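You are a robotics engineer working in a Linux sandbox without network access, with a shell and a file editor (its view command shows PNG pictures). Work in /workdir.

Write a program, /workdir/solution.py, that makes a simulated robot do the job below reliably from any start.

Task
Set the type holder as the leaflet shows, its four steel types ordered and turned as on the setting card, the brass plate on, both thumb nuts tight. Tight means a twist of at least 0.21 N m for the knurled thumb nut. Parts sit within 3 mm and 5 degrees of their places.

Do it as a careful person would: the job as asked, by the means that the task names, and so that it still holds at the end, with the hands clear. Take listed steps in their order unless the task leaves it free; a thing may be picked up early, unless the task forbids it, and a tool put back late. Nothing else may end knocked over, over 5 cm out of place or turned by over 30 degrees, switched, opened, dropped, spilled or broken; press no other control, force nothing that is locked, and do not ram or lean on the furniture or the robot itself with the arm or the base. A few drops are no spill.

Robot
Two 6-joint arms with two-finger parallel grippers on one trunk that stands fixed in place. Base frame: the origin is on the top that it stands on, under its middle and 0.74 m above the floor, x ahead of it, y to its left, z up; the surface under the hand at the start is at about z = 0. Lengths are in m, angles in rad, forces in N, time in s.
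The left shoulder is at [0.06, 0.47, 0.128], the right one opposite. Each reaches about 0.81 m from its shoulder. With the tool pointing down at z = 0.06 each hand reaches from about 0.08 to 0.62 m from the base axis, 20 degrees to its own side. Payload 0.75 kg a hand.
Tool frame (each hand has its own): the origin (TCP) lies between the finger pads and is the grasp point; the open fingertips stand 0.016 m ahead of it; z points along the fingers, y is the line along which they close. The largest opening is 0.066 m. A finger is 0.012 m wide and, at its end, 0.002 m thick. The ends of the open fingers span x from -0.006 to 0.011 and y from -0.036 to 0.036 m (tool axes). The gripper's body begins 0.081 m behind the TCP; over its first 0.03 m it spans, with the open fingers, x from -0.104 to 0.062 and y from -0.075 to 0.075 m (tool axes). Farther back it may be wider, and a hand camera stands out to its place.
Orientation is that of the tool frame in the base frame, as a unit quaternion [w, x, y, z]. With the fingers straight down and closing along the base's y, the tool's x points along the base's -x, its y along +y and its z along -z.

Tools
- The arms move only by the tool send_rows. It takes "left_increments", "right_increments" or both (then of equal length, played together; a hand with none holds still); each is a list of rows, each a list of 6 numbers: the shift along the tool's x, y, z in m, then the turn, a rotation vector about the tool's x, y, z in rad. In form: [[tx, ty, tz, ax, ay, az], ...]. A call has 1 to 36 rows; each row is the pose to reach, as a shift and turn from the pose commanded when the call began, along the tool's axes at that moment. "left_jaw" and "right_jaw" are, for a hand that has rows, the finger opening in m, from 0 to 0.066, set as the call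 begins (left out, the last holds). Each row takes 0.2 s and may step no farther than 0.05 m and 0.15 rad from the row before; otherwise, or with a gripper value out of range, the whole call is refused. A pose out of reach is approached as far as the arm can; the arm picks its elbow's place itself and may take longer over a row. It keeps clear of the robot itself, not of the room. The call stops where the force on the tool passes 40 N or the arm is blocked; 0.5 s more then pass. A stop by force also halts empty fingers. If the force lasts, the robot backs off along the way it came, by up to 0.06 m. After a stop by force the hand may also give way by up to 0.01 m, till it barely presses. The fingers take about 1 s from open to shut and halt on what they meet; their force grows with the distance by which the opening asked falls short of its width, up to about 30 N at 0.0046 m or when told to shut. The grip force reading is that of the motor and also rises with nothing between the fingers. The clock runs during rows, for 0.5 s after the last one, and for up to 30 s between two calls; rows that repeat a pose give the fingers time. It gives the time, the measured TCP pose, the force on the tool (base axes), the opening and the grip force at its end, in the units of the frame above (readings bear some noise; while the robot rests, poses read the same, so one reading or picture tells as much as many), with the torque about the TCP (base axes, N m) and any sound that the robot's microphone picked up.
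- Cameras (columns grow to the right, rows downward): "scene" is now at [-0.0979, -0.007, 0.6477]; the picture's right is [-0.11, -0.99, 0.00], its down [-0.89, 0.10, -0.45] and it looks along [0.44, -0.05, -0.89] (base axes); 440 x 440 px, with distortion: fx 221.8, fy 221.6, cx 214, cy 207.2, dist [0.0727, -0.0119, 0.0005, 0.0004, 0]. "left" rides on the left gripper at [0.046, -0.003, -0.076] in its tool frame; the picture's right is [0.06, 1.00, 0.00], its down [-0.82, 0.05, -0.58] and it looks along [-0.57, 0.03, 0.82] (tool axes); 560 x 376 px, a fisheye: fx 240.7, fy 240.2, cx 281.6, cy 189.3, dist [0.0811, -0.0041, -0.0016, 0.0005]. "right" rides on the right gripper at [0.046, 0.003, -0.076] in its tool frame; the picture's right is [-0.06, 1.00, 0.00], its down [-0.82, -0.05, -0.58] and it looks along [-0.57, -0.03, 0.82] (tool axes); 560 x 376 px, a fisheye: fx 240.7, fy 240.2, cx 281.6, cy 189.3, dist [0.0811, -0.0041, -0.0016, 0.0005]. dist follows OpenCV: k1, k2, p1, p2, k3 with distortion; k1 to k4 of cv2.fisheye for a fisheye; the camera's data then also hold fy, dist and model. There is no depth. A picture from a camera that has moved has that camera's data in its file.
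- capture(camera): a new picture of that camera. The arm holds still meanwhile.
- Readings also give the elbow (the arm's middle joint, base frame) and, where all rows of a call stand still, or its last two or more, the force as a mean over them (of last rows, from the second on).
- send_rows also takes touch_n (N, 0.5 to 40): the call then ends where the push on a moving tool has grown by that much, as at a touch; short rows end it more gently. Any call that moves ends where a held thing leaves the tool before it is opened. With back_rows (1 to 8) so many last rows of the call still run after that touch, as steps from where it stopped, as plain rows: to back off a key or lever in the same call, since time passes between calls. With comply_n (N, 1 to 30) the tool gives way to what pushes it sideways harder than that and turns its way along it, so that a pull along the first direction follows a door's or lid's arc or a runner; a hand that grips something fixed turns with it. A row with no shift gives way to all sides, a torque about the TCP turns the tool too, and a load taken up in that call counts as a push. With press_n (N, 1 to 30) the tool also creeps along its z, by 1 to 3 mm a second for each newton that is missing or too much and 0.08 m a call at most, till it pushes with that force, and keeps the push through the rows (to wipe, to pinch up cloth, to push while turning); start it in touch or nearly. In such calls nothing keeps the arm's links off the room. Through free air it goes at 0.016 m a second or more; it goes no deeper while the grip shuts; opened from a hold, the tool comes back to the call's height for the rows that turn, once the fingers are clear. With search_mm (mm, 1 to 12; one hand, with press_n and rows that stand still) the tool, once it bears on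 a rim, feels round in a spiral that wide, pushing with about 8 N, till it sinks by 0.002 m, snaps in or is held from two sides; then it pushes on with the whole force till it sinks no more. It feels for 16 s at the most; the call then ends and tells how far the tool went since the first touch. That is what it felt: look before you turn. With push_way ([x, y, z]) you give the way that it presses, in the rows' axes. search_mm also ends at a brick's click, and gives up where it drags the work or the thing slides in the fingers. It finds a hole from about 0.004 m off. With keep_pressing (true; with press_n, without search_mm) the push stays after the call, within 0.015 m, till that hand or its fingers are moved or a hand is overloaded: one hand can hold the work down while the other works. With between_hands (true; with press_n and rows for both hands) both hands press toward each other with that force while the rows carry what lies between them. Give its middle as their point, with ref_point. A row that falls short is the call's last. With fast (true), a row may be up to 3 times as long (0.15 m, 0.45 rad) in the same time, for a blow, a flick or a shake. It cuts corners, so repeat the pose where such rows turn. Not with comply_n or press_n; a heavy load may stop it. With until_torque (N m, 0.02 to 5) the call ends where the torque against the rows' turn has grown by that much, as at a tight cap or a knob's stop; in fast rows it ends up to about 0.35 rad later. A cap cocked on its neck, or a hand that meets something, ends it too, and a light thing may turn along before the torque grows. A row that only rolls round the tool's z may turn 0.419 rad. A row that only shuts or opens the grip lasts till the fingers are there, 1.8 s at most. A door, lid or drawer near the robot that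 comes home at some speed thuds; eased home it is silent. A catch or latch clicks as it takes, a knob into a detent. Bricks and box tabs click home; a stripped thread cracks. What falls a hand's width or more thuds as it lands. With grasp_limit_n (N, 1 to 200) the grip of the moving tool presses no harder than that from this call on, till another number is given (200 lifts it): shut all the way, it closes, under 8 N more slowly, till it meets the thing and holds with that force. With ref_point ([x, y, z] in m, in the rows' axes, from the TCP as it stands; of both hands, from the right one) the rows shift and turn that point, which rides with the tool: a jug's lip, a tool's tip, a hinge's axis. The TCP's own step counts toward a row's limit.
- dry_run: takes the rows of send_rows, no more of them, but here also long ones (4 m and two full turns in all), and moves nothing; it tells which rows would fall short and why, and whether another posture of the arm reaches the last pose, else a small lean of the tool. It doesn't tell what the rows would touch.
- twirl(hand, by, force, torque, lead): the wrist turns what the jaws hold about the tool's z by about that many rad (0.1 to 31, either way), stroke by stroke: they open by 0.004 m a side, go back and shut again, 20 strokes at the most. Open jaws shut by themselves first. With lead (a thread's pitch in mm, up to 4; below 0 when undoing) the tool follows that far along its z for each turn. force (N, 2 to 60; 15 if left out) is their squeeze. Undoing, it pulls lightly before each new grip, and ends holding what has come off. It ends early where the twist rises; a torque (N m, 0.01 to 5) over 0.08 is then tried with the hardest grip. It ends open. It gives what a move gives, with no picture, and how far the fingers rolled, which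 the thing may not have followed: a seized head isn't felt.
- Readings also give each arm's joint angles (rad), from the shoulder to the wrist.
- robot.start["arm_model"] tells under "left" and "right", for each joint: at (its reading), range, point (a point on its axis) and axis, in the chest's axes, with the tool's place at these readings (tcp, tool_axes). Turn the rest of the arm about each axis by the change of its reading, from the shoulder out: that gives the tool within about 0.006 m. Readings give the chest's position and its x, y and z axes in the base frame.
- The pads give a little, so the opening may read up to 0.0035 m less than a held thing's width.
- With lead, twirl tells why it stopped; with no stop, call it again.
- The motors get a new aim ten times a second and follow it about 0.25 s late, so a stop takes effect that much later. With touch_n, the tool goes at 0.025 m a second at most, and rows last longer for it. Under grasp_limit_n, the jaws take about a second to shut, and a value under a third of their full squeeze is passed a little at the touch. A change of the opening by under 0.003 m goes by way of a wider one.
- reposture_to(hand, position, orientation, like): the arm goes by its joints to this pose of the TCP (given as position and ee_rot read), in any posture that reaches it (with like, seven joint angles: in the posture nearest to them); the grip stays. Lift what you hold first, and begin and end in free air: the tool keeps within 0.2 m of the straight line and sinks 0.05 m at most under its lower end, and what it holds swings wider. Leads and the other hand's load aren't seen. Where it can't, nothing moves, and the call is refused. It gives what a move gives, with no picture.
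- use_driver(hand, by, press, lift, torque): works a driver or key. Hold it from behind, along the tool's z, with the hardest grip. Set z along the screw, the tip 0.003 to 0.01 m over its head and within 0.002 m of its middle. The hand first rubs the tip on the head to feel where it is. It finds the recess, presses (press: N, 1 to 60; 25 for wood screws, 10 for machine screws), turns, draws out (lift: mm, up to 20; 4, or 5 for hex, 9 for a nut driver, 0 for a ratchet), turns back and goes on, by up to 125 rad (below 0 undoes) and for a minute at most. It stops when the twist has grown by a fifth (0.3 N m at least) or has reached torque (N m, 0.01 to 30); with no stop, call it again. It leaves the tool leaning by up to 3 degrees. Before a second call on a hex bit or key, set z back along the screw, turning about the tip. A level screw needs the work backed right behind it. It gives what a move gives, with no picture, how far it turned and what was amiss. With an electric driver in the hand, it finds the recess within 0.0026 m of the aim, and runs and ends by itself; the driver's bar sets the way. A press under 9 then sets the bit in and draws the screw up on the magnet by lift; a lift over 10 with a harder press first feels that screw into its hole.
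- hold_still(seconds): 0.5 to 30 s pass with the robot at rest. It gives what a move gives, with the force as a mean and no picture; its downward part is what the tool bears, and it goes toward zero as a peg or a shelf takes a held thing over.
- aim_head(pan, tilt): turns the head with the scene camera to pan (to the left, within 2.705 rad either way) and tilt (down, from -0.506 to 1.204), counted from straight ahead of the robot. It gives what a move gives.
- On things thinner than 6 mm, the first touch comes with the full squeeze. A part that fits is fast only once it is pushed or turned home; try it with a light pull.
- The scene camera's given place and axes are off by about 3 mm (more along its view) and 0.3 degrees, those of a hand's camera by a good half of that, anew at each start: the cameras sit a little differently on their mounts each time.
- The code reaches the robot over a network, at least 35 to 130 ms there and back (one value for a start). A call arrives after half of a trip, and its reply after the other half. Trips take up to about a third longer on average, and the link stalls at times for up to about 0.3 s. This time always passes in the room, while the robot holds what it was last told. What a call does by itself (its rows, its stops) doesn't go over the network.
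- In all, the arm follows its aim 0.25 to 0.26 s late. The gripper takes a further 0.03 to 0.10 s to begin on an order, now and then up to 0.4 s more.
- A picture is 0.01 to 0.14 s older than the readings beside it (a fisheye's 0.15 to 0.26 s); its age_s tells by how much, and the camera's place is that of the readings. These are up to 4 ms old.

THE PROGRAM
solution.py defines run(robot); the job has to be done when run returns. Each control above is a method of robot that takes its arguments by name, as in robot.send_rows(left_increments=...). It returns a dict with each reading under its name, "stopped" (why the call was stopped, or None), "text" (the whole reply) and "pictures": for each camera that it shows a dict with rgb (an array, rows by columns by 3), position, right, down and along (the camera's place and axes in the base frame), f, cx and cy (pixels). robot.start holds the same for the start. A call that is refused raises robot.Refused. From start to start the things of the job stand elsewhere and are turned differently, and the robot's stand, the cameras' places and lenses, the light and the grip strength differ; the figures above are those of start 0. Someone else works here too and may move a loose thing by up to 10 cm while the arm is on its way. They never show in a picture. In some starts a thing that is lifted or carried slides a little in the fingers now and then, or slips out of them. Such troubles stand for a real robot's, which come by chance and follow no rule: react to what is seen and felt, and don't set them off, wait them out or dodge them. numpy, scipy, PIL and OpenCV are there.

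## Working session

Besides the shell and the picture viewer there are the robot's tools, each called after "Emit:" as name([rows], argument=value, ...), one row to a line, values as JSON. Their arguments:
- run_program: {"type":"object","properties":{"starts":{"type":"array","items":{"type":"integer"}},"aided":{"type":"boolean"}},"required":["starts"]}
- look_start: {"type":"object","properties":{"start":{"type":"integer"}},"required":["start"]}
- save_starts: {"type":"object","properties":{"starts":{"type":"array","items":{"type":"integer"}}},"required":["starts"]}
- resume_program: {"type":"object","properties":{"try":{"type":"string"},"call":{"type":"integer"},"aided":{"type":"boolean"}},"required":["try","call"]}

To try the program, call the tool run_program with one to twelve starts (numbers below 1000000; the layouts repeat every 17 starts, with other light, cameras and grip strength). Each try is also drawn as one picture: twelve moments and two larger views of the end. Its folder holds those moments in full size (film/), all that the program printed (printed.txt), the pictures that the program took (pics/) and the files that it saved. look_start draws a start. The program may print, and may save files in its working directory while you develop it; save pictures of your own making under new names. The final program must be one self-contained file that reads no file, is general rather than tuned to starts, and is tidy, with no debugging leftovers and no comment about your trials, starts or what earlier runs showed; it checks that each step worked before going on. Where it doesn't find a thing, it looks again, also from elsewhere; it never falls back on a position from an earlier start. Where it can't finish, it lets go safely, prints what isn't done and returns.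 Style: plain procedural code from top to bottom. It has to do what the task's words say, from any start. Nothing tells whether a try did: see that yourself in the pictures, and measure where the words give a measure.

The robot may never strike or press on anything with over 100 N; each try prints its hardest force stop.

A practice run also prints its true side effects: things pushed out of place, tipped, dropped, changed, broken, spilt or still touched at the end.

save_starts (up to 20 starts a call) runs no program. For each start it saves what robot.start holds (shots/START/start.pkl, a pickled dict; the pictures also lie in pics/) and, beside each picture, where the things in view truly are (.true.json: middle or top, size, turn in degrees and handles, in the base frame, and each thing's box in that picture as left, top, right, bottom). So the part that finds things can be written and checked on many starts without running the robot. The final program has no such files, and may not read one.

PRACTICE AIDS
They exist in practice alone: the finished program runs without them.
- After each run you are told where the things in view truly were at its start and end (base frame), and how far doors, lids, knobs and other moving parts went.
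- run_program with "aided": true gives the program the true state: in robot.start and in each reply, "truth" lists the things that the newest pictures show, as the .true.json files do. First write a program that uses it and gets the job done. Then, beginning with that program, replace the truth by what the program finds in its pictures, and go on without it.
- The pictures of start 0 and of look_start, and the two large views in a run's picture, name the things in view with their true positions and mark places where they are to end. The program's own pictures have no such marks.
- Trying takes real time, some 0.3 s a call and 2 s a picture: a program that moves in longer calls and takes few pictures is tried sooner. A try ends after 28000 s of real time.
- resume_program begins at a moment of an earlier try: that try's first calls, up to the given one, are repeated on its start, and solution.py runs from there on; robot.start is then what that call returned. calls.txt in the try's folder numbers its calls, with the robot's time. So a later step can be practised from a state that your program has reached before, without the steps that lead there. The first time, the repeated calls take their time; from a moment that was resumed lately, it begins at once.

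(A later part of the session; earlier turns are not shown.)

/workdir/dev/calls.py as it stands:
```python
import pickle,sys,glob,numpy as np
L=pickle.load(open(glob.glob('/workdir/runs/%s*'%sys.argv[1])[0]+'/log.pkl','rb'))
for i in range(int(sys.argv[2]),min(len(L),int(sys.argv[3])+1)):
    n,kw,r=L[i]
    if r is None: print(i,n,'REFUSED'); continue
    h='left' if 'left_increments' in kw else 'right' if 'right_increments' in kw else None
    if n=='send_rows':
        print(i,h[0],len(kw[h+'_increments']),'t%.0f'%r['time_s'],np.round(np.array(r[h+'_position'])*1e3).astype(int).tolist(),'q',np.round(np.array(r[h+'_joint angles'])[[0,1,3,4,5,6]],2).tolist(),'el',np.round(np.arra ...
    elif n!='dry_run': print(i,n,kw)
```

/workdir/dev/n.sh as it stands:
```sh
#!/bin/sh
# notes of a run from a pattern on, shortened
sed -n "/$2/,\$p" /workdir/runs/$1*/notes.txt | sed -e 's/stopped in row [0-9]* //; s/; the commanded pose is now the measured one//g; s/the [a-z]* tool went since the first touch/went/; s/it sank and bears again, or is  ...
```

```bash
cd /workdir; cat src/80_job.py
```

```text
# ---------------------------------------------------------------- setting things on the holder

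def assembly():
    """The holder with what is set on it so far."""
    parts = [moved(shape_of(thing), inverse(state["holder"]) @ thing["pose"]) for thing in state["done"]]
    for part, thing in zip(parts, state["done"]):
        part["edges"] = part["edges"][:0 if thing["name"] != "plate" else None]
    return joined(SHAPES["holder"], *parts)


def see_holder(view, reach, *others):
    """Corrects the arm's offsets by the holder in a hand's picture. Gives the corrected view."""
    hand, holder, form = view["hand"], state["holder"], assembly()
    held = state[hand]["held"]
    hiding = [(thing["pose"], shape_of(thing)["boxes"]) for thing in others] + ([(held_pose(hand), shape_of(held)["boxes"])] if held else [])
    clear = blanked(view, hulls(hiding))
    seen = sighting(clear, form, [holder] + sweep(clear, form, [holder], reach, 0.0012), FIXED, holder, (6, 4, 3, 2, 2))
    note("holder", mm(step_between(holder, seen["pose"])), seen["score"])
    if seen["score"] < 0.35:
        raise Trouble("the holder is not seen clearly")
    learn(view, seen)
    return view


def height_over(hand, seat):
    return held_pose(hand)[2, 3] - seat[2, 3]


def is_in(hand, seat, depth):
    """Whether the held thing is well below the rim, in the middle of its seat and upright."""
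    off = inverse(seat) @ held_pose(hand)
    return off[2, 3] < min(0.007, depth - 0.003) and np.hypot(*off[:2, 3]) < 0.004 and off[2, 2] > np.cos(0.14)


def fit_in(hand, seat, depth):
    """Brings the held thing over its seat, which lies that deep under a rim, and feels it in."""
    name = state[hand]["held"]["name"]
    travel(hand, tool_for(hand, seat, STUD_TOP + 0.012 - seat[2, 3]))
    see_holder(see_hold(hand), 0.012)
    for attempt in range(5):
        if posture(hand, tool_for(hand, seat), 0.4) is None or held_pose(hand)[2, 2] < np.cos(0.5):
            break
        settle(hand, tool_for(hand, seat, depth + 0.008), 0.001, 2)
        move(hand, tool_pose(hand), rest=1)
        see_holder(see_hold(hand), 0.004)
        note("off", mm(step_between(seat, held_pose(hand))))
        settle(hand, tool_for(hand, seat, depth + 0.004), 0.0008)
        note("settled", mm(step_between(seat, held_pose(hand))))
        move(hand, tool_for(hand, seat, depth - 0.006), stride=0.002)
        note("lowered", mm(step_between(seat, held_pose(hand))), reading(hand, "wrist_force"))
        if height_over(hand, seat) < depth - 0.003:
            move(hand, tool_for(hand, seat, -0.001), stride=0.003, rest=1)
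        elif name != "nut" or attempt % 2:
            press_down(hand, 6, search_mm=3 if name == "nut" else 4)
        note("after", mm(step_between(seat, held_pose(hand))), reading(hand, "wrist_force"))
        see_holder(see_hold(hand), 0.004)
        note("seen after", mm(step_between(seat, held_pose(hand))))
        if is_in(hand, seat, depth):
            return
        move(hand, shifted(tool_pose(hand), (depth + 0.012 - height_over(hand, seat)) * UP), stride=0.005)
    raise Trouble("the %s does not go in" % name)


def seen_height(hand, thing):
    """How far a thing on the holder is seen to stand above its pose; None where it is not seen there."""
    view = see_holder(snap(hand), 0.005, thing)
    pose, own = thing["pose"], shape_of(thing)
    around = joined(SHAPES["holder"], *[moved(shape_of(other), inverse(state["holder"]) @ other["pose"]) for other in state["done"] if other is not thing])
    form = shape([own["edges"]], np.vstack([own["boxes"], moved(around, inverse(pose) @ state["holder"])["boxes"]]) if thing["name"] != "nut" else own["boxes"])
    doubt = np.diag([0.0006, 0.0006, 0.008, 0.01, 0.01, 0.02]) ** 2
    fits = [fit(view, form, shifted(pose, z * UP), pose, doubt) for z in np.arange(-0.002, 0.013, 0.002)]
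    found, score, _ = max(fits, key=lambda result: result[1])
    note("seated", thing["name"], mm(step_between(pose, found)), score)
    return found[2, 3] - pose[2, 3] if score > 0.3 else None


def set_on_holder(thing, seats, depth):
    """Sets a thing in one of these seats and sees that it stays there."""
    hand, seat = take(thing, seats)
    fit_in(hand, seat, depth)
    let_go(hand)
    thing["pose"] = seat
    height = seen_height(hand, thing)
    if height is None or height > 0.0045:
        if height is not None:
            state["things"].append(dict(thing, pose=shifted(seat, height * UP)))
        raise Trouble("the %s does not sit in its place" % thing["name"])
    state["done"].append(thing)


def set_type(sign):
    for _ in SIGNS:
        if find(sign, "fallen") and not loose(sign):
            stand_up(loose("fallen")[0])
    set_on_holder(find(sign)[0], [state["holder"] @ frame((0, POCKETS[sign], POCKET_FLOOR))], BLOCK_TOP - POCKET_FLOOR)


def set_plate():
    thing = find("plate")[0]
    flip = np.pi * (abs(wrap(yaw_of(thing["pose"]) - yaw_of(state["holder"]))) > np.pi / 2)
    thing["pose"] = thing["pose"] @ upright(0, 0, 0, flip)
    set_on_holder(thing, [state["holder"] @ frame((0, 0, PAD_TOP))], STUD_TOP - PAD_TOP)


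def set_nut(stud):
    place = apply(state["holder"], (0, stud, THREAD_START))
    thing = min(find("nut"), key=lambda nut: np.linalg.norm(nut["pose"][:3, 3] - place))
    set_on_holder(thing, [upright(*place, yaw) for yaw in np.arange(12) * np.pi / 6], STUD_TOP - THREAD_START)


# ---------------------------------------------------------------- tightening

NUT_SEAT = PAD_TOP + PLATE_BOX[5]
TURNING_JAW = 0.046
TWIST = 0.35  # N m beyond the wrist's own friction; the task asks for 0.21


def roll_of(hand):
    return roll_in(hand, read_angles(hand))


def roll_to(hand, angle, pace, **options):
    """Rolls the wrist alone, by that much a row. Gives why it stopped, or None."""
    before, by = read_angles(hand), angle - roll_of(hand)
    count, stopped = int(abs(by) / pace) + 1, None
    for rows in np.array_split(np.arange(count), count // 36 + 1):
        stopped = stopped or send(hand, [(0, 0, 0, 0, 0, by * (i + 1) / count) for i in range(len(rows))], **options)
    lead = np.clip(state[hand]["lead"] + before - read_angles(hand), -1.5 * DEAD_BAND, 1.5 * DEAD_BAND)
    state[hand]["lead"] = np.r_[lead[:5], 0] * (not stopped)
    return stopped


def free_rolls(hand, centre):
    """The longest run of wrist angles at which the gripper over a nut keeps clear of everything."""
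    points, runs = gripper_points(TURNING_JAW), [[]]
    for roll in np.arange(-2.7, 2.71, 0.15):
        pose = rolled(hand, centre, roll)
        if posture(hand, pose) is not None and clearance(apply(pose, points[points[:, 2] < -0.03]), solids()) > 0.018:
            runs[-1].append(roll)
        else:
            runs.append([])
    return max(runs, key=len)


def allowed_roll(hand, centre, rolls):
    """How far along these wrist angles the robot lets the hand roll."""
    while len(rolls) > 1 and objection(hand, [rolled(hand, centre, roll) for roll in rolls]):
        rolls = rolls[:max(1, len(rolls) - 2)]
    return rolls[-1]


def hand_over_nut(centre):
    """Takes the hand with the more room over a nut. Gives that hand and the wrist angles between which it can turn."""
    room = {hand: free_rolls(hand, centre) for hand in HANDS}
    hand = max(HANDS, key=lambda hand: min(len(room[hand]), 24) - 10 * [used for used, _ in state["tried"]].count(hand)
               - 20 * np.linalg.norm(tool_pose(hand)[:3, 3] - centre))
    rolls, middle = room[hand], len(room[hand]) // 2
    state["tried"].append((hand, frame(centre)))
    if len(rolls) < 6:
        raise Trouble("there is no room to turn the nut")
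    use(hand)
    travel(hand, rolled(hand, centre + HOVER * UP, rolls[middle]), TURNING_JAW)
    return hand, allowed_roll(hand, centre, rolls[middle::-1]), allowed_roll(hand, centre, rolls[middle:])


def twist_home(hand, end, friction):
    """Turns the gripped nut on in small steps while the twist rises. Tells whether it got to the full twist."""
    twists = [0.0]
    while roll_of(hand) < end and (len(twists) < 8 or twists[-1] > 0.1):
        send(hand, [(0, 0, 0, 0, 0, 0.035)] * 3)
        twists.append(reading(hand, "ft_torque")[2] - friction)
        note("twist", "%.3f" % roll_of(hand), twists[-1], reading(hand, "grip_width") * 1e3, tool_pose(hand)[:3, 3] * 1e3, [l for l in state["reply"]["text"].split("\n") if "heard" in l])
        if np.mean(twists[-2:]) > TWIST:
            return True
        if len(twists) > 30:
            raise Trouble("the fingers slip on the nut")
    return False


def tighten():
    """Runs the nut that was put on last down its stud, stroke by stroke, until it holds the twist."""
    nut = state["done"][-1]
    centre = np.r_[nut["pose"][:2, 3], NUT_SEAT + 0.023]
    hand, first, last = hand_over_nut(centre)
    note("rolls", hand, first, last)
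    frictions, turned, tight = [0.1], 0.0, False
    while not tight and turned < 60 and last - first > 0.7:
        if roll_to(hand, first, 0.3):
            raise Trouble("the open fingers met something")
        if not turned:
            move(hand, rolled(hand, centre + 0.015 * UP, first), rest=2)
            see_holder(snap(hand), 0.008)
        settle(hand, rolled(hand, centre, first), 0.0015, 2)
        if abs(set_jaw(hand, 0.0) - 2 * NUT_RADIUS + 0.0015) > 0.003:
            raise Trouble("the fingers did not close on the nut")
        while not tight and roll_of(hand) < last - 0.1:
            stopped = roll_to(hand, last, 0.08, until_torque=0.12)
            note("stroke", roll_of(hand), reading(hand, "ft_torque")[2], (tool_pose(hand)[:3, 3] - centre) * 1e3, reading(hand, "wrist_force"), stopped and stopped[:70])
            if not stopped:
                frictions.append(reading(hand, "ft_torque")[2])
                break
            if "torque" not in stopped:
                raise Trouble("turning the nut was stopped (%s)" % stopped)
            tight = twist_home(hand, last + 0.1, max(0.08, np.median(frictions)))
        turned += roll_of(hand) - first
        set_jaw(hand, TURNING_JAW)
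        move(hand, frame(centre + (HOVER if tight else 0.007) * UP, tool_pose(hand)[:3, :3]), stride=0.01, rest=2 * tight)
    note("tightened", tight, turned)
    seated = dict(nut, pose=levelled(nut["pose"], NUT_SEAT))
    height = seen_height(hand, seated) if tight else None
    if height is None or height > 0.0025:
        raise Trouble("the nut is not tight on the plate")
    nut.update(seated)


# ---------------------------------------------------------------- the job

def persist(step, *arguments):
    """Does a step; where it goes wrong, clears the hands and begins it anew. Tells whether it got done."""
    state["tried"] = []
    for attempt in range(8):
        try:
            if attempt:
                for hand in HANDS:
                    free_hand(hand)
            step(*arguments)
            return True
        except Trouble as trouble:
            note("TROUBLE", trouble)
            print("Trouble: %s." % trouble)
    return False


def prepare():
    state.update(fixed=robot_solids(), things=[])
    view = find_fixtures()
    for hand in HANDS[::-1]:
        calibrate(hand)
    find_small_things(view)


def withdraw():
    for hand in HANDS:
        free_hand(hand)
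    for hand in HANDS:
        park(hand)


def run(robot):
    cv2.setNumThreads(1)
    state.update(robot=robot, reply=robot.start, fixed=[], things=[], done=[])
    for hand in HANDS:
        set_up_arm(hand)
        set_up_camera(hand)
    steps = [("finding the parts", prepare)] + [("setting the type " + sign, set_type, sign) for sign in SIGNS]
    steps.append(("putting the plate on", set_plate))
    for stud, side in zip(STUDS, ("right", "left")):
        steps += [("putting the %s nut on" % side, set_nut, stud), ("tightening the %s nut" % side, tighten)]
    while steps and persist(*steps[0][1:]):
        steps.pop(0)
    if not persist(withdraw):
        steps.append(("taking the hands away",))
    print("Not done: %s." % ", ".join(step[0] for step in steps) if steps else "Done.")
```

```bash
cd /workdir; cat src/20_shapes.py src/25_parts.py src/30_vision.py
```

```text
# ---------------------------------------------------------------- shapes
# A shape is a table of edge points and a list of solid boxes (x0, x1, y0, y1, z0, z1). A row of the table holds
# the place, the edge's direction, two normals that must both face the eye, whether the edge's left side is the
# brighter (1), the darker (-1) or either (0), the colour channel and a weight.

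GREY, BRASS, RED = 0, 1, 2


def edge(start, end, faces, side=0, channel=GREY, weight=1.0, spacing=0.003):
    start, way = np.array(start, float), np.subtract(end, start)
    count = max(1, int(round(np.linalg.norm(way) / spacing))) * (weight > 0)
    places = start + ((np.arange(count) + 0.5) / max(count, 1))[:, None] * way
    return np.c_[places, np.tile(np.r_[unit(way), faces[0], faces[1], side, channel, weight], (count, 1))]


def mark(corners, **options):
    """The rim of a flat patch, its corners given anticlockwise as seen from its front."""
    corners = np.array(corners, float)
    normal = unit(np.cross(corners[1] - corners[0], corners[2] - corners[1]))
    return np.vstack([edge(a, b, (normal, normal), **options) for a, b in zip(corners, np.roll(corners, -1, 0))])


def oblong(x0, x1, y0, y1, z):
    return np.array([(x0, y0, z), (x1, y0, z), (x1, y1, z), (x0, y1, z)], float)


def square(x, y, z, half):
    return oblong(x - half, x + half, y - half, y + half, z)


def circle(x, y, z, radius, count):
    angles = 2 * np.pi * np.arange(count) / count
    radius = radius / np.cos(np.pi / count)
    return np.c_[x + radius * np.cos(angles), y + radius * np.sin(angles), np.full(count, z)]


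def prism(foot, top, inner=0.5, **options):
    """The edges of an upright prism: as its outline, and where two of its faces are seen to meet."""
    head = np.c_[foot[:, :2], np.full(len(foot), top)]
    normals = unit(np.cross(np.roll(foot, -1, 0) - foot, UP))
    rows = []
    for i in range(len(foot)):
        j = (i + 1) % len(foot)
        for a, b, left, right, weight in ((head[i], head[j], UP, normals[i], inner), (foot[j], foot[i], -UP, normals[i], inner),
                                          (foot[j], head[j], normals[i], normals[j], inner * (len(foot) == 4))):
            rows += [edge(a, b, (left, -right), **options), edge(b, a, (right, -left), **options),
                     edge(a, b, (left, right), **dict(options, side=0, channel=GREY, weight=weight))]
    return np.vstack(rows)


def block(box, **options):
    return prism(oblong(*box[:5]), box[5], **options)


def corners_of(boxes):
    return np.array([(x, y, z) for box in boxes for x in box[0:2] for y in box[2:4] for z in box[4:6]])


def shape(edges, boxes):
    return dict(edges=np.vstack(edges), boxes=np.array(boxes, float).reshape(-1, 6))


def moved(form, pose):
    """The same shape, given in other axes."""
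    edges = form["edges"].copy()
    edges[:, :12] = (edges[:, :12].reshape(-1, 3) @ pose[:3, :3].T).reshape(-1, 12)
    edges[:, :3] += pose[:3, 3]
    corners = apply(pose, corners_of(form["boxes"])).reshape(-1, 8, 3)
    return shape([edges], np.stack([corners.min(1), corners.max(1)], 2))


def joined(*forms):
    return shape([form["edges"] for form in forms], np.vstack([form["boxes"] for form in forms]))


# ---------------------------------------------------------------- the parts
# Each part's origin is under its middle. Turned by zero it stands as in the finished job.

SIGNS = ("K", "4", "3", "7")  # in the leaflet's order, which runs from right to left on the setting card
POCKETS = dict(zip(SIGNS, (-0.039, -0.013, 0.013, 0.039)))
STUDS = (-0.086, 0.086)
BLOCK_TOP, POCKET_FLOOR, PAD_TOP, THREAD_START, STUD_TOP = 0.04, 0.024, 0.05, 0.062, 0.0695
SHANK, HEAD, SIGN_TOP = (-0.009, 0.009, -0.009, 0.009, 0, 0.026), (-0.0063, 0.0063, -0.0063, 0.0063, 0.026, 0.04), 0.0425
PLATE_BOX, NUT_RADIUS, NUT_HEIGHT = (-0.016, 0.016, -0.1, 0.1, 0, 0.006), 0.014, 0.015
STROKES = {  # the raised signs, as lines from (x, y) to (x, y) in mm
    "K": [(-5.5, -3.4, 5.5, -3.4), (5.1, 3.9, -1.0, -3.4), (0.8, -0.9, -5.3, 3.8)],
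    "4": [(-5.6, 1.8, 5.8, 1.8), (5.3, 1.8, -1.5, -4.2), (-1.5, 4.5, -1.5, -4.5)],
    "3": [(-5.4, 3.3, 5.4, 3.3), (4.5, 4.2, 4.5, -4.1), (0.0, 3.3, 0.0, -2.3), (-4.4, 4.2, -4.4, -4.1)],
    "7": [(4.5, 4.4, 4.5, -4.1), (4.8, 3.6, -5.4, -1.3)]}
FINGER = np.array([(0.0184, 0.0252, -0.0358), (0.0085, 0.0, 0.0168), (-0.0017, 0.0, 0.0167), (-0.0275, 0.0072, -0.054)])
KNUCKLE = np.array([(-0.034, 0.008, -0.07), (0.0, 0.03, -0.08), (0.0211, 0.0239, -0.0714), (0.0259, 0.024, -0.0612),
                    (0.0296, 0.0237, -0.0562), (0.031, 0.0187, -0.0531), (0.030, 0.012, -0.051), (0.019, 0.021, -0.0275)])


def holder_shape():
    base, body = (-0.0419, 0.0419, -0.125, 0.125, 0, 0.01), (-0.0223, 0.0223, -0.1002, 0.1002, 0.01, BLOCK_TOP)
    pads = [(-0.016, 0.016, y - 0.014, y + 0.014, BLOCK_TOP, PAD_TOP) for y in STUDS]
    studs = [(-0.002, 0.002, y - 0.002, y + 0.002, PAD_TOP, STUD_TOP) for y in STUDS]
    edges = [block(base, side=-1, inner=0, spacing=0.005), block(body, weight=0.5, spacing=0.005)]
    edges += [block(pad, weight=0.4, inner=0.4, spacing=0.005) for pad in pads]
    edges += [mark(square(0, y, BLOCK_TOP, 0.0097), weight=0.6) for y in POCKETS.values()]
    edges += [prism(circle(0, y, PAD_TOP, 0.0026, 10), STUD_TOP, weight=0.4, inner=0.2, spacing=0.004) for y in STUDS]
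    for x in (-0.0332, 0.0332):
        for y in (-0.1166, 0.1166):
            edges += [mark(circle(x, y, 0.0119, 0.0045, 8), side=1), mark(circle(x, y, 0.0119, 0.0017, 6), side=-1)]
    edges.append(mark(oblong(-0.0385, -0.0245, 0.0602, 0.096, 0.01), side=1, channel=RED, spacing=0.004))
    return shape(edges, [base, body] + pads + studs)


def stroke_corners(stroke):
    start, end = np.reshape(stroke, (2, 2)) / 1000
    aside = unit(end - start)[::-1] * (-0.001, 0.001)
    return np.c_[[start - aside, end - aside, end + aside, start + aside], np.full(4, SIGN_TOP)]


def type_shape(sign=None):
    edges = [block(SHANK, spacing=0.002), block(HEAD, side=-1, spacing=0.002)]
    strokes = [stroke_corners(stroke) for stroke in STROKES.get(sign, [])]
    for corners in strokes:
        rim = mark(corners, side=1, weight=0.5, spacing=0.0015)
        covered = [any(cv2.pointPolygonTest(np.float32(1000 * other[:, :2]), tuple(1000 * point[:2]), True) > -0.6
                       for other in strokes if other is not corners) for point in rim]
        edges.append(rim[~np.array(covered)])
    return shape(edges, [SHANK, HEAD, (-0.0055, 0.0055, -0.0045, 0.0045, HEAD[5], SIGN_TOP)])


def plate_shape():
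    edges = [block(PLATE_BOX, side=1, channel=BRASS, spacing=0.004)]
    edges += [mark(square(0, y, PLATE_BOX[5], 0.0073), side=-1, weight=0.6) for y in POCKETS.values()]
    edges += [mark(circle(0, y, PLATE_BOX[5], 0.0035, 10), weight=0.6) for y in STUDS]
    return shape(edges, [PLATE_BOX])


def nut_shape():
    edges = [prism(circle(0, 0, 0.0033, 0.01375, 24), 0.0145, inner=0, weight=0.5), mark(circle(0, 0, NUT_HEIGHT, 0.0133, 36)),
             mark(circle(0, 0, NUT_HEIGHT, 0.00415, 16), weight=1.5)]
    return shape(edges, [(-x, x, -y, y, 0.0033, NUT_HEIGHT) for x, y in ((0.0122, 0.0047), (0.0093, 0.0093), (0.0047, 0.0122))])


def tray_shape():
    body = (-0.047, 0.047, -0.052, 0.052, 0, 0.015)
    edges = [block(body, side=1, inner=0, spacing=0.006)]
    edges += [mark(square(x, y, body[5], 0.011), side=-1, spacing=0.006) for x in (-0.0273, 0.0273) for y in (-0.0293, 0.0293)]
    return shape(edges, [body, (-0.012, 0.012, -0.075, 0.075, 0, 0.007)])


def sheet_shape(half, depth, height):
    """A sheet that leans back, its origin in the middle of its foot."""
    return shape([mark([(0, half, 0), (0, -half, 0), (depth, -half, height), (depth, half, height)], side=1, spacing=0.02)], [])


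def finger_shape(opening):
    edges = []
    for side in (1, -1):
        corners = (FINGER + (0, opening / 2, 0)) * (1, side, 1)
        corners[0] += 0.35 * (corners[1] - corners[0])
        corners[3] += 0.2 * (corners[2] - corners[3])
        corners = corners[::side]
        edges += [edge(a, b, (-UP, -UP), side=-1, spacing=0.002)[1:-1] for a, b in zip(corners, corners[1:])]
    return shape(edges, [])


FALLEN = frame((-0.02, 0, SHANK[1]), turn((0, np.pi / 2, 0)))  # a type that lies with its head along x
SHEETS = dict(leaflet=(0.212, 0.15, 0.265), card=(0.151, 0.098, 0.179))
SHAPES = dict(holder=holder_shape(), tray=tray_shape(), plate=plate_shape(), nut=nut_shape(), type=type_shape(),
              fallen=moved(type_shape(), FALLEN))
SHAPES.update({sign: type_shape(sign) for sign in SIGNS})
SHAPES.update({name: sheet_shape(*size) for name, size in SHEETS.items()})


# ---------------------------------------------------------------- pictures

def camera_of(picture):
    axes = np.c_[picture["right"], picture["down"], picture["along"]]
    return frame(picture["position"], Rotation.from_matrix(axes).as_matrix())


def project(view, points, pose=np.eye(4)):
    """The pixels at which points are seen; they are given in the axes of the pose."""
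    x, y, z = np.moveaxis(apply(inverse(view["camera"]) @ pose, points), -1, 0)
    k = view["dist"]
    if view["model"] == "fisheye":
        radius = np.hypot(x, y) + 1e-12
        angle = np.minimum(np.arctan2(radius, z), 1.6)
        a = angle * angle
        scale = angle * (1 + a * (k[0] + a * (k[1] + a * (k[2] + a * k[3])))) / radius
        u, v = x * scale, y * scale
    else:
        x, y = x / np.maximum(z, 0.01), y / np.maximum(z, 0.01)
        a = np.minimum(x * x + y * y, 2.5)
        scale = 1 + a * (k[0] + a * (k[1] + a * k[4]))
        u = x * scale + 2 * k[2] * x * y + k[3] * (a + 2 * x * x)
        v = y * scale + k[2] * (a + 2 * y * y) + 2 * k[3] * x * y
    return np.stack([view["f"] * u + view["cx"], view["fy"] * v + view["cy"]], -1)


def view_of(picture, camera):
    """A picture made ready for edge work: the slopes of its brightness, yellowness and redness."""
    rgb = picture["rgb"].astype(np.float32)
    grey = rgb.mean(2)
    mask = np.zeros(grey.shape, np.uint8)
    cv2.circle(mask, (int(picture["cx"]), int(picture["cy"])), int(picture["f"] * (1.13 if picture["model"] == "fisheye" else 2)), 1, -1)
    mask[:2] = mask[-2:] = mask[:, :2] = mask[:, -2:] = 0
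    lit = rgb[::4, ::4][grey[::4, ::4] > 0.7 * grey.mean()]
    red, green, blue = cv2.split(rgb * (np.median(lit) / np.median(lit, axis=0)).astype(np.float32))
    layers = cv2.GaussianBlur(np.dstack([grey, (red + 2 * green) / 3 - blue, red - (green + blue) / 2]), (0, 0), 0.6)
    level = cv2.GaussianBlur(grey, (0, 0), 2.5) + 0.25 * float(np.median(lit))
    slope = [cv2.Scharr(layers, cv2.CV_32F, 1 - k, k) / 32 for k in (0, 1)]
    return dict(picture, camera=camera, mask=mask, grey=grey, slope=slope, level=level, maps={})


def blanked(view, solids, margin=2):
    """The view without what lies in or behind these solids, each given by its corners."""
    mask = view["mask"].copy()
    for corners in solids:
        between = corners[:, None, None] + np.linspace(0, 1, 5)[:, None] * (corners[None, :, None] - corners[:, None, None])
        hull = cv2.convexHull(np.round(project(view, between.reshape(-1, 3))).astype(np.int32))
        cv2.fillPoly(mask, [hull], 0)
        cv2.polylines(mask, [hull], True, 0, 2 * margin)
    return dict(view, mask=mask)


def sample(image, pixels):
    flat = np.asarray(pixels, np.float32).reshape(len(pixels), -1, 2)
    values = cv2.remap(image, flat, None, cv2.INTER_LINEAR, borderMode=cv2.BORDER_REPLICATE)
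    return values.reshape(pixels.shape[:-1] + image.shape[2:])


def nearest(view, pixels):
    height, width = view["mask"].shape
    return np.clip(pixels[..., 1] + 0.5, 0, height - 1).astype(int), np.clip(pixels[..., 0] + 0.5, 0, width - 1).astype(int)


def outline(view, form, pose):
    """The shape's edge points that face the camera and that it doesn't hide itself, with their pixels and normals."""
    eye = apply(inverse(pose), view["camera"][:3, 3])
    edges = form["edges"]
    sight = eye - edges[:, :3]
    facing = ((sight * edges[:, 6:9]).sum(1) > 0) & ((sight * edges[:, 9:12]).sum(1) > 0)
    edges, sight = edges[facing], sight[facing, None] + 1e-9
    a = (form["boxes"][:, 0::2] + 2e-4 - edges[:, None, :3]) / sight
    b = (form["boxes"][:, 1::2] - 2e-4 - edges[:, None, :3]) / sight
    enter, leave = np.minimum(a, b).max(2), np.maximum(a, b).min(2)
    edges = edges[~((leave > np.maximum(enter, 0.002)) & (enter < 1)).any(1)]
    pixels = project(view, edges[:, :3], pose)
    along = unit(project(view, edges[:, :3] + 1e-4 * edges[:, 3:6], pose) - pixels)
    return edges, pixels, along[:, ::-1] * (1, -1)


def strength(contrast):
    contrast = np.maximum(contrast, 0)
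    return contrast ** 2 / (contrast ** 2 + 0.025 ** 2)


def match(view, edges, pixels, normals, reach):
    """For each edge point the offset along its normal to the likeliest edge in the picture, and that edge's strength."""
    offsets = np.arange(-reach - 0.5, reach + 0.51, 0.5)
    spots = pixels[:, None] + offsets[:, None] * normals[:, None]
    tangents = normals[:, None, ::-1] * (1, -1)
    rows, channel = np.arange(len(edges)), edges[:, 13].astype(int)
    slope = sum(sample(view["slope"][k], spots + t * tangents)[rows, :, channel] * normals[:, k:k + 1]
                for k in (0, 1) for t in (-1, 0, 1)) / 3
    slope = np.where(edges[:, 12:13] == 0, np.abs(slope), slope * edges[:, 12:13])
    power = strength(slope / sample(view["level"], spots)) * view["mask"][nearest(view, spots)]
    peak = (slope[:, 1:-1] >= slope[:, :-2]) & (slope[:, 1:-1] > slope[:, 2:])
    merit = peak * power[:, 1:-1] * np.maximum(slope[:, 1:-1], 0) ** 0.3 * np.exp(-(offsets[1:-1] / (0.7 * reach)) ** 2)
    best = merit.argmax(1) + 1
    a, b, c = slope[rows, best - 1], slope[rows, best], slope[rows, best + 1]
    fine = np.clip(0.25 * (a - c) / np.minimum(a - 2 * b + c, -1e-6), -0.25, 0.25)
    return offsets[best] + fine, power[rows, best] * (merit.max(1) > 0)


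def fit(view, form, pose, expected, doubt, reaches=(4, 3, 2, 2)):
    """Moves the shape until its edges lie on the picture's, held to the expected pose by the covariance `doubt`.
    Gives the pose, the share of its edges that was found, and how firmly they fix the pose."""
    prior = np.linalg.inv(doubt)
    score, firmness = 0.0, np.zeros((6, 6))
    for reach in reaches:
        edges, pixels, normals = outline(view, form, pose)
        seen = view["mask"][nearest(view, pixels)] > 0
        if seen.sum() < 10:
            return pose, 0.0, np.zeros((6, 6))
        unseen = edges[~seen, 14].sum()
        edges, pixels, normals = edges[seen], pixels[seen], normals[seen]
        offsets, power = match(view, edges, pixels, normals, reach)
        places = edges[:, :3]
        push = np.array([((project(view, places + 1e-5 * axis, pose) - pixels) * normals).sum(1) for axis in np.eye(3)]).T / 1e-5
        slope = np.c_[push, np.cross(places, push)]
        pull, step = prior @ step_between(expected, pose), np.zeros(6)
        for scale in (0.6, 0.4, 0.3, 0.25):
            weight = edges[:, 14] * power / (1 + ((slope @ step - offsets) / (scale * reach)) ** 2) ** 2
            firmness = (slope.T * weight) @ slope
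            step = np.linalg.solve(firmness + prior, (slope.T * weight) @ offsets - pull)
        pose = nudged(pose, step)
        score = (edges[:, 14] * power * np.exp(-(slope @ step - offsets) ** 2)).sum() / (edges[:, 14].sum() + 0.1 * unseen)
    return pose, score, firmness


def edge_maps(view, blur):
    """Blurred edge directions as complex numbers: signed for each channel, and last of all unsigned."""
    if blur not in view["maps"]:
        slope = np.moveaxis(view["slope"][0] + 1j * view["slope"][1], 2, 0) / view["level"]
        size = np.abs(slope) + 1e-6
        signed = slope / size * strength(size / 1.5)
        maps = np.concatenate([signed, signed[:1] * slope[:1] / size[:1]]).astype(np.complex64)
        view["maps"][blur] = np.array([cv2.GaussianBlur(m.real, (0, 0), blur) + 1j * cv2.GaussianBlur(m.imag, (0, 0), blur) for m in maps])
    return view["maps"][blur]


def sweep(view, form, poses, reach, spacing, count=1):
    """Slides the shape over a level grid around each pose. Gives the poses at which its edges agree best with the picture."""
    line = np.arange(-reach, reach + 1e-9, spacing)
    shifts = np.array([(x, y, 0.0) for x in line for y in line])
    maps = edge_maps(view, 0.8 if spacing * view["f"] / distance(poses[len(poses) // 2], view["camera"]) < 3 else 1.8)
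    results = []
    for pose in poses:
        edges, _, normals = outline(view, form, pose)
        thin = 1 + len(edges) // 130
        edges, normals = edges[::thin], normals[::thin, 0] - 1j * normals[::thin, 1]
        v, u = nearest(view, project(view, apply(pose, edges[:, :3]) + shifts[:, None]))
        layer = np.where(edges[:, 12] == 0, 3, edges[:, 13]).astype(int)
        seen = view["mask"][v, u] * edges[:, 14]
        agreement = (maps[layer, v, u] * np.where(edges[:, 12] == 0, normals, edges[:, 12]) * normals).real
        scores = (agreement * seen).sum(1) / (seen.sum(1) + 0.2 * edges[:, 14].sum() + 1e-9)
        results.append((scores.max(), shifted(pose, shifts[scores.argmax()])))
    results.sort(key=lambda result: -result[0])
    return [pose for _, pose in results[:count]]
```

```bash
cd /workdir; dev/n.sh 018_start41 . 200 | sed -n 1,16p; python3 dev/calls.py 018_start41 30 46 e; echo; dev/n.sh 018_start46 . 220 | tail -75
```

```text
#0 mount left [2.3 -0.2 -0.8] 0.89
#0 mount right [2.2 2. -0.2] 0.86
#10 mount right [1.9 2. 1. ] 0.90
#10 calibrate right [3.9 11.3 -0.8 0.6 -3. 1.7] 0.79
#15 mount left [2.2 -0.2 -0.5] 0.87
#15 calibrate left [-13.3 -7.7 5.2 -2.3 2.7 -1.4] 0.76
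#19 examine [373.2 101.2 0. ] 7 0.69 7 0.93
#23 examine [301.1 336. -0. ] 3 0.65 3 0.96
#27 examine [411.7 194.7 0. ] K 0.60 K 0.93
#33 examine [380.8 -13.4 0. ] 4 0.69 4 0.91
#37 TROUBLE the left arm was stopped on its way ((left hand): the arm was blocked)
#43 mount right [2. 2. 1.] 0.90
#43 calibrate right [1.3 0.1 1.3 0.1 -0.3 -0. ] 0.80
#48 mount left [2.2 -0.2 -0.4] 0.91
#48 calibrate left [2. 0.5 5.6 -0.2 -0.4 -0. ] 0.76
#52 examine [373.2 101.2 0. ] 7 0.69 7 0.93
31 r 16 t54 [376, 1, 131] q [1.0, 0.88, 0.5, -0.05, 1.75, 0.01] el [207, -243, 274] F [-6, -8, -2] w50.3  
32 r 3 t55 [376, 1, 128] q [1.0, 0.83, 0.6, -0.04, 1.67, 0.01] el [204, -250, 285] F [7, 12, 2] w50.3  
33 capture {'camera': 'right'}
35 r 18 t60 [227, -475, 292] q [-0.03, -0.63, 1.91, 0.0, 1.83, -0.04] el [-67, -466, 408] F [1, 1, -3] w50.3  
37 l 24 t65 [65, 413, 205] q [1.34, -1.03, 2.36, 0.04, 1.85, -0.2] el [8, 692, 333] F [-6, -1, 1] w50.1 in row 17 (left hand): the arm was blocked; the commanded pose is n 
39 l 17 t69 [220, 463, 294] q [-0.05, -0.6, 1.89, 0.08, 1.89, -0.04] el [-63, 464, 409] F [-3, 1, -3] w50.1  
40 capture {'camera': 'scene'}
42 r 18 t77 [300, -107, 141] q [1.01, 0.27, 1.5, -0.05, 1.35, -0.58] el [133, -356, 401] F [-4, -5, -2] w50.3  
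43 capture {'camera': 'right'}
45 r 18 t83 [223, -474, 294] q [-0.01, -0.64, 1.91, -0.01, 1.83, -0.02] el [-70, -466, 406] F [0, 0, -3] w50.3  

#278 dry run: 15 row 3, 4, 5, 6, 7, 8, 9, 10, 11, 12, 13, 14, 15 (row 3: the arm can't take that pose from this posture; short by 0.017 m a
#279 dry run: 15 row 3, 4, 5, 6, 7, 8, 9, 10, 11, 12, 13, 14, 15 (row 3: the arm can't take that pose from this posture; short by 0.01 m an
#280 dry run: 13 row 3, 4, 5, 6, 7, 8, 9, 10, 11, 12, 13 (row 3: the arm can't take that pose from this posture; short by 0.025 m and 0.14 
#281 dry run: 11 row 3, 4, 5, 6, 7, 8, 9, 10, 11 (row 3: the arm can't take that pose from this posture; short by 0.028 m and 0.105 rad; an
#282 dry run: 16 row 3, 4, 5, 6, 7, 8, 9, 10, 11, 12, 13, 14, 15, 16 (row 3: the arm can't take that pose from this posture; short by 0.01 
#283 dry run: 16 row 3, 4, 5, 6, 7, 8, 9, 10, 11, 12, 13, 14, 15, 16 (row 3: the arm can't take that pose from this posture; short by 0.012
#284 dry run: 16 row 3, 4, 5, 6, 7, 8, 9, 10, 11, 12, 13, 14, 15, 16 (row 3: the arm can't take that pose from this posture; short by 0.006
#285 dry run: 14 row 3, 4, 5, 6, 7, 8, 9, 10, 11, 12, 13, 14 (row 3: the arm can't take that pose from this posture; short by 0.021 m and 0
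#285 TROUBLE the left arm has no free way
#286 dry run: 11 row 3, 4, 5, 6, 7, 8, 9, 10, 11 (row 3: the arm can't take that pose from this posture; short by 0.027 m and 0.087 rad; an
#287 dry run: 15 row 3, 4, 5, 6, 7, 8, 9, 10, 11, 12, 13, 14, 15 (row 3: the arm can't take that pose from this posture; short by 0.013 m a
#288 dry run: 15 row 3, 4, 5, 6, 7, 8, 9, 10, 11, 12, 13, 14, 15 (row 3: the arm can't take that pose from this posture; short by 0.017 m a
#289 dry run: 15 row 3, 4, 5, 6, 7, 8, 9, 10, 11, 12, 13, 14, 15 (row 3: the arm can't take that pose from this posture; short by 0.01 m an
#290 dry run: 13 row 3, 4, 5, 6, 7, 8, 9, 10, 11, 12, 13 (row 3: the arm can't take that pose from this posture; short by 0.025 m and 0.14 
#291 dry run: 11 row 3, 4, 5, 6, 7, 8, 9, 10, 11 (row 3: the arm can't take that pose from this posture; short by 0.028 m and 0.105 rad; an
#292 dry run: 16 row 3, 4, 5, 6, 7, 8, 9, 10, 11, 12, 13, 14, 15, 16 (row 3: the arm can't take that pose from this posture; short by 0.01 
#293 dry run: 16 row 3, 4, 5, 6, 7, 8, 9, 10, 11, 12, 13, 14, 15, 16 (row 3: the arm can't take that pose from this posture; short by 0.012
#294 dry run: 16 row 3, 4, 5, 6, 7, 8, 9, 10, 11, 12, 13, 14, 15, 16 (row 3: the arm can't take that pose from this posture; short by 0.006
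#295 dry run: 14 row 3, 4, 5, 6, 7, 8, 9, 10, 11, 12, 13, 14 (row 3: the arm can't take that pose from this posture; short by 0.021 m and 0
#295 TROUBLE the left arm has no free way
#296 dry run: 11 row 3, 4, 5, 6, 7, 8, 9, 10, 11 (row 3: the arm can't take that pose from this posture; short by 0.027 m and 0.087 rad; an
#297 dry run: 15 row 3, 4, 5, 6, 7, 8, 9, 10, 11, 12, 13, 14, 15 (row 3: the arm can't take that pose from this posture; short by 0.013 m a
#298 dry run: 15 row 3, 4, 5, 6, 7, 8, 9, 10, 11, 12, 13, 14, 15 (row 3: the arm can't take that pose from this posture; short by 0.017 m a
#299 dry run: 15 row 3, 4, 5, 6, 7, 8, 9, 10, 11, 12, 13, 14, 15 (row 3: the arm can't take that pose from this posture; short by 0.01 m an
#300 dry run: 13 row 3, 4, 5, 6, 7, 8, 9, 10, 11, 12, 13 (row 3: the arm can't take that pose from this posture; short by 0.025 m and 0.14 
#301 dry run: 11 row 3, 4, 5, 6, 7, 8, 9, 10, 11 (row 3: the arm can't take that pose from this posture; short by 0.028 m and 0.105 rad; an
#302 dry run: 16 row 3, 4, 5, 6, 7, 8, 9, 10, 11, 12, 13, 14, 15, 16 (row 3: the arm can't take that pose from this posture; short by 0.01 
#303 dry run: 16 row 3, 4, 5, 6, 7, 8, 9, 10, 11, 12, 13, 14, 15, 16 (row 3: the arm can't take that pose from this posture; short by 0.012
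#304 dry run: 16 row 3, 4, 5, 6, 7, 8, 9, 10, 11, 12, 13, 14, 15, 16 (row 3: the arm can't take that pose from this posture; short by 0.006
#305 dry run: 14 row 3, 4, 5, 6, 7, 8, 9, 10, 11, 12, 13, 14 (row 3: the arm can't take that pose from this posture; short by 0.021 m and 0
#305 TROUBLE the left arm has no free way
#306 dry run: 11 row 3, 4, 5, 6, 7, 8, 9, 10, 11 (row 3: the arm can't take that pose from this posture; short by 0.027 m and 0.087 rad; an
#307 dry run: 15 row 3, 4, 5, 6, 7, 8, 9, 10, 11, 12, 13, 14, 15 (row 3: the arm can't take that pose from this posture; short by 0.013 m a
#308 dry run: 15 row 3, 4, 5, 6, 7, 8, 9, 10, 11, 12, 13, 14, 15 (row 3: the arm can't take that pose from this posture; short by 0.017 m a
#309 dry run: 15 row 3, 4, 5, 6, 7, 8, 9, 10, 11, 12, 13, 14, 15 (row 3: the arm can't take that pose from this posture; short by 0.01 m an
#310 dry run: 13 row 3, 4, 5, 6, 7, 8, 9, 10, 11, 12, 13 (row 3: the arm can't take that pose from this posture; short by 0.025 m and 0.14 
#311 dry run: 11 row 3, 4, 5, 6, 7, 8, 9, 10, 11 (row 3: the arm can't take that pose from this posture; short by 0.028 m and 0.105 rad; an
#312 dry run: 16 row 3, 4, 5, 6, 7, 8, 9, 10, 11, 12, 13, 14, 15, 16 (row 3: the arm can't take that pose from this posture; short by 0.01 
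#313 dry run: 16 row 3, 4, 5, 6, 7, 8, 9, 10, 11, 12, 13, 14, 15, 16 (row 3: the arm can't take that pose from this posture; short by 0.012
#314 dry run: 16 row 3, 4, 5, 6, 7, 8, 9, 10, 11, 12, 13, 14, 15, 16 (row 3: the arm can't take that pose from this posture; short by 0.006
#315 dry run: 14 row 3, 4, 5, 6, 7, 8, 9, 10, 11, 12, 13, 14 (row 3: the arm can't take that pose from this posture; short by 0.021 m and 0
#315 TROUBLE the left arm has no free way
#316 dry run: 11 row 3, 4, 5, 6, 7, 8, 9, 10, 11 (row 3: the arm can't take that pose from this posture; short by 0.027 m and 0.087 rad; an
#317 dry run: 15 row 3, 4, 5, 6, 7, 8, 9, 10, 11, 12, 13, 14, 15 (row 3: the arm can't take that pose from this posture; short by 0.013 m a
#318 dry run: 15 row 3, 4, 5, 6, 7, 8, 9, 10, 11, 12, 13, 14, 15 (row 3: the arm can't take that pose from this posture; short by 0.017 m a
#319 dry run: 15 row 3, 4, 5, 6, 7, 8, 9, 10, 11, 12, 13, 14, 15 (row 3: the arm can't take that pose from this posture; short by 0.01 m an
#320 dry run: 13 row 3, 4, 5, 6, 7, 8, 9, 10, 11, 12, 13 (row 3: the arm can't take that pose from this posture; short by 0.025 m and 0.14 
#321 dry run: 11 row 3, 4, 5, 6, 7, 8, 9, 10, 11 (row 3: the arm can't take that pose from this posture; short by 0.028 m and 0.105 rad; an
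#322 dry run: 16 row 3, 4, 5, 6, 7, 8, 9, 10, 11, 12, 13, 14, 15, 16 (row 3: the arm can't take that pose from this posture; short by 0.01 
#323 dry run: 16 row 3, 4, 5, 6, 7, 8, 9, 10, 11, 12, 13, 14, 15, 16 (row 3: the arm can't take that pose from this posture; short by 0.012
#324 dry run: 16 row 3, 4, 5, 6, 7, 8, 9, 10, 11, 12, 13, 14, 15, 16 (row 3: the arm can't take that pose from this posture; short by 0.006
#325 dry run: 14 row 3, 4, 5, 6, 7, 8, 9, 10, 11, 12, 13, 14 (row 3: the arm can't take that pose from this posture; short by 0.021 m and 0
#325 TROUBLE the left arm has no free way
#326 dry run: 11 row 3, 4, 5, 6, 7, 8, 9, 10, 11 (row 3: the arm can't take that pose from this posture; short by 0.027 m and 0.087 rad; an
#327 dry run: 15 row 3, 4, 5, 6, 7, 8, 9, 10, 11, 12, 13, 14, 15 (row 3: the arm can't take that pose from this posture; short by 0.013 m a
#328 dry run: 15 row 3, 4, 5, 6, 7, 8, 9, 10, 11, 12, 13, 14, 15 (row 3: the arm can't take that pose from this posture; short by 0.017 m a
#329 dry run: 15 row 3, 4, 5, 6, 7, 8, 9, 10, 11, 12, 13, 14, 15 (row 3: the arm can't take that pose from this posture; short by 0.01 m an
#330 dry run: 13 row 3, 4, 5, 6, 7, 8, 9, 10, 11, 12, 13 (row 3: the arm can't take that pose from this posture; short by 0.025 m and 0.14 
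#331 dry run: 11 row 3, 4, 5, 6, 7, 8, 9, 10, 11 (row 3: the arm can't take that pose from this posture; short by 0.028 m and 0.105 rad; an
#332 dry run: 16 row 3, 4, 5, 6, 7, 8, 9, 10, 11, 12, 13, 14, 15, 16 (row 3: the arm can't take that pose from this posture; short by 0.01 
#333 dry run: 16 row 3, 4, 5, 6, 7, 8, 9, 10, 11, 12, 13, 14, 15, 16 (row 3: the arm can't take that pose from this posture; short by 0.012
#334 dry run: 16 row 3, 4, 5, 6, 7, 8, 9, 10, 11, 12, 13, 14, 15, 16 (row 3: the arm can't take that pose from this posture; short by 0.006
#335 dry run: 14 row 3, 4, 5, 6, 7, 8, 9, 10, 11, 12, 13, 14 (row 3: the arm can't take that pose from this posture; short by 0.021 m and 0
#335 TROUBLE the left arm has no free way
#336 dry run: 11 row 3, 4, 5, 6, 7, 8, 9, 10, 11 (row 3: the arm can't take that pose from this posture; short by 0.027 m and 0.087 rad; an
#337 dry run: 15 row 3, 4, 5, 6, 7, 8, 9, 10, 11, 12, 13, 14, 15 (row 3: the arm can't take that pose from this posture; short by 0.013 m a
#338 dry run: 15 row 3, 4, 5, 6, 7, 8, 9, 10, 11, 12, 13, 14, 15 (row 3: the arm can't take that pose from this posture; short by 0.017 m a
#339 dry run: 15 row 3, 4, 5, 6, 7, 8, 9, 10, 11, 12, 13, 14, 15 (row 3: the arm can't take that pose from this posture; short by 0.01 m an
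#340 dry run: 13 row 3, 4, 5, 6, 7, 8, 9, 10, 11, 12, 13 (row 3: the arm can't take that pose from this posture; short by 0.025 m and 0.14 
#341 dry run: 11 row 3, 4, 5, 6, 7, 8, 9, 10, 11 (row 3: the arm can't take that pose from this posture; short by 0.028 m and 0.105 rad; an
#342 dry run: 16 row 3, 4, 5, 6, 7, 8, 9, 10, 11, 12, 13, 14, 15, 16 (row 3: the arm can't take that pose from this posture; short by 0.01 
#343 dry run: 16 row 3, 4, 5, 6, 7, 8, 9, 10, 11, 12, 13, 14, 15, 16 (row 3: the arm can't take that pose from this posture; short by 0.012
#344 dry run: 16 row 3, 4, 5, 6, 7, 8, 9, 10, 11, 12, 13, 14, 15, 16 (row 3: the arm can't take that pose from this posture; short by 0.006
#345 dry run: 14 row 3, 4, 5, 6, 7, 8, 9, 10, 11, 12, 13, 14 (row 3: the arm can't take that pose from this posture; short by 0.021 m and 0
#345 TROUBLE the left arm has no free way
```

```bash
cd /workdir; dev/n.sh 018_start46 . 170 | awk '{n=substr($1,2)+0} n>=150 && n<=270' | cut -c1-170 | grep -v "dry run" | head -50; python3 dev/calls.py 018_start46 205 266 | cut -c1-200; echo; dev/n.sh 018_start48 'take|TROUBLE|search|examine|shut|put down' 150 | head -60
```

```text
#152 examine [118.1 69.8 -0. ] fallen 0.62 7 0.78
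#165 take fallen left direct 0.31 lean 0.92 [112.6 65. -0. ] [90. 189. 20.]
#174 locate fallen [-1.4 -1.9 1.4 0.5 0.3 -0. ] 0.76
#178 locate fallen [-0.5 0.5 -0.3 0. 0.2 -0. ] 0.70
#181 shut fallen left [-0.2 0.3 0.6 -0.1 0.1 -0.1] 17.00 32.70
#183 in hand [-0.7 -0. 0.2 -0. 0.6 -0.1] 0.56 width 17.00
#193 TROUBLE the left arm has no free way
#200 in hand [0.1 -0. 0.1 0. 0. -0. ] 0.58 width 17.00
#202 press 2 {} None [] [0.0, 0.5, 4.5]
#202 put down [-3.1 2.1 0.5 0.2 0.4 0.1]
#214 TROUBLE the left arm has no free way
#225 TROUBLE the left arm has no free way
#235 TROUBLE the left arm has no free way
#245 TROUBLE the left arm has no free way
#255 TROUBLE the left arm has no free way
#265 TROUBLE the left arm has no free way
215 l 7 t288 [121, 73, 111] q [1.33, -0.1, 2.52, -0.48, -0.39, 0.39] el  F [2, -4, -2] w30.0  
```

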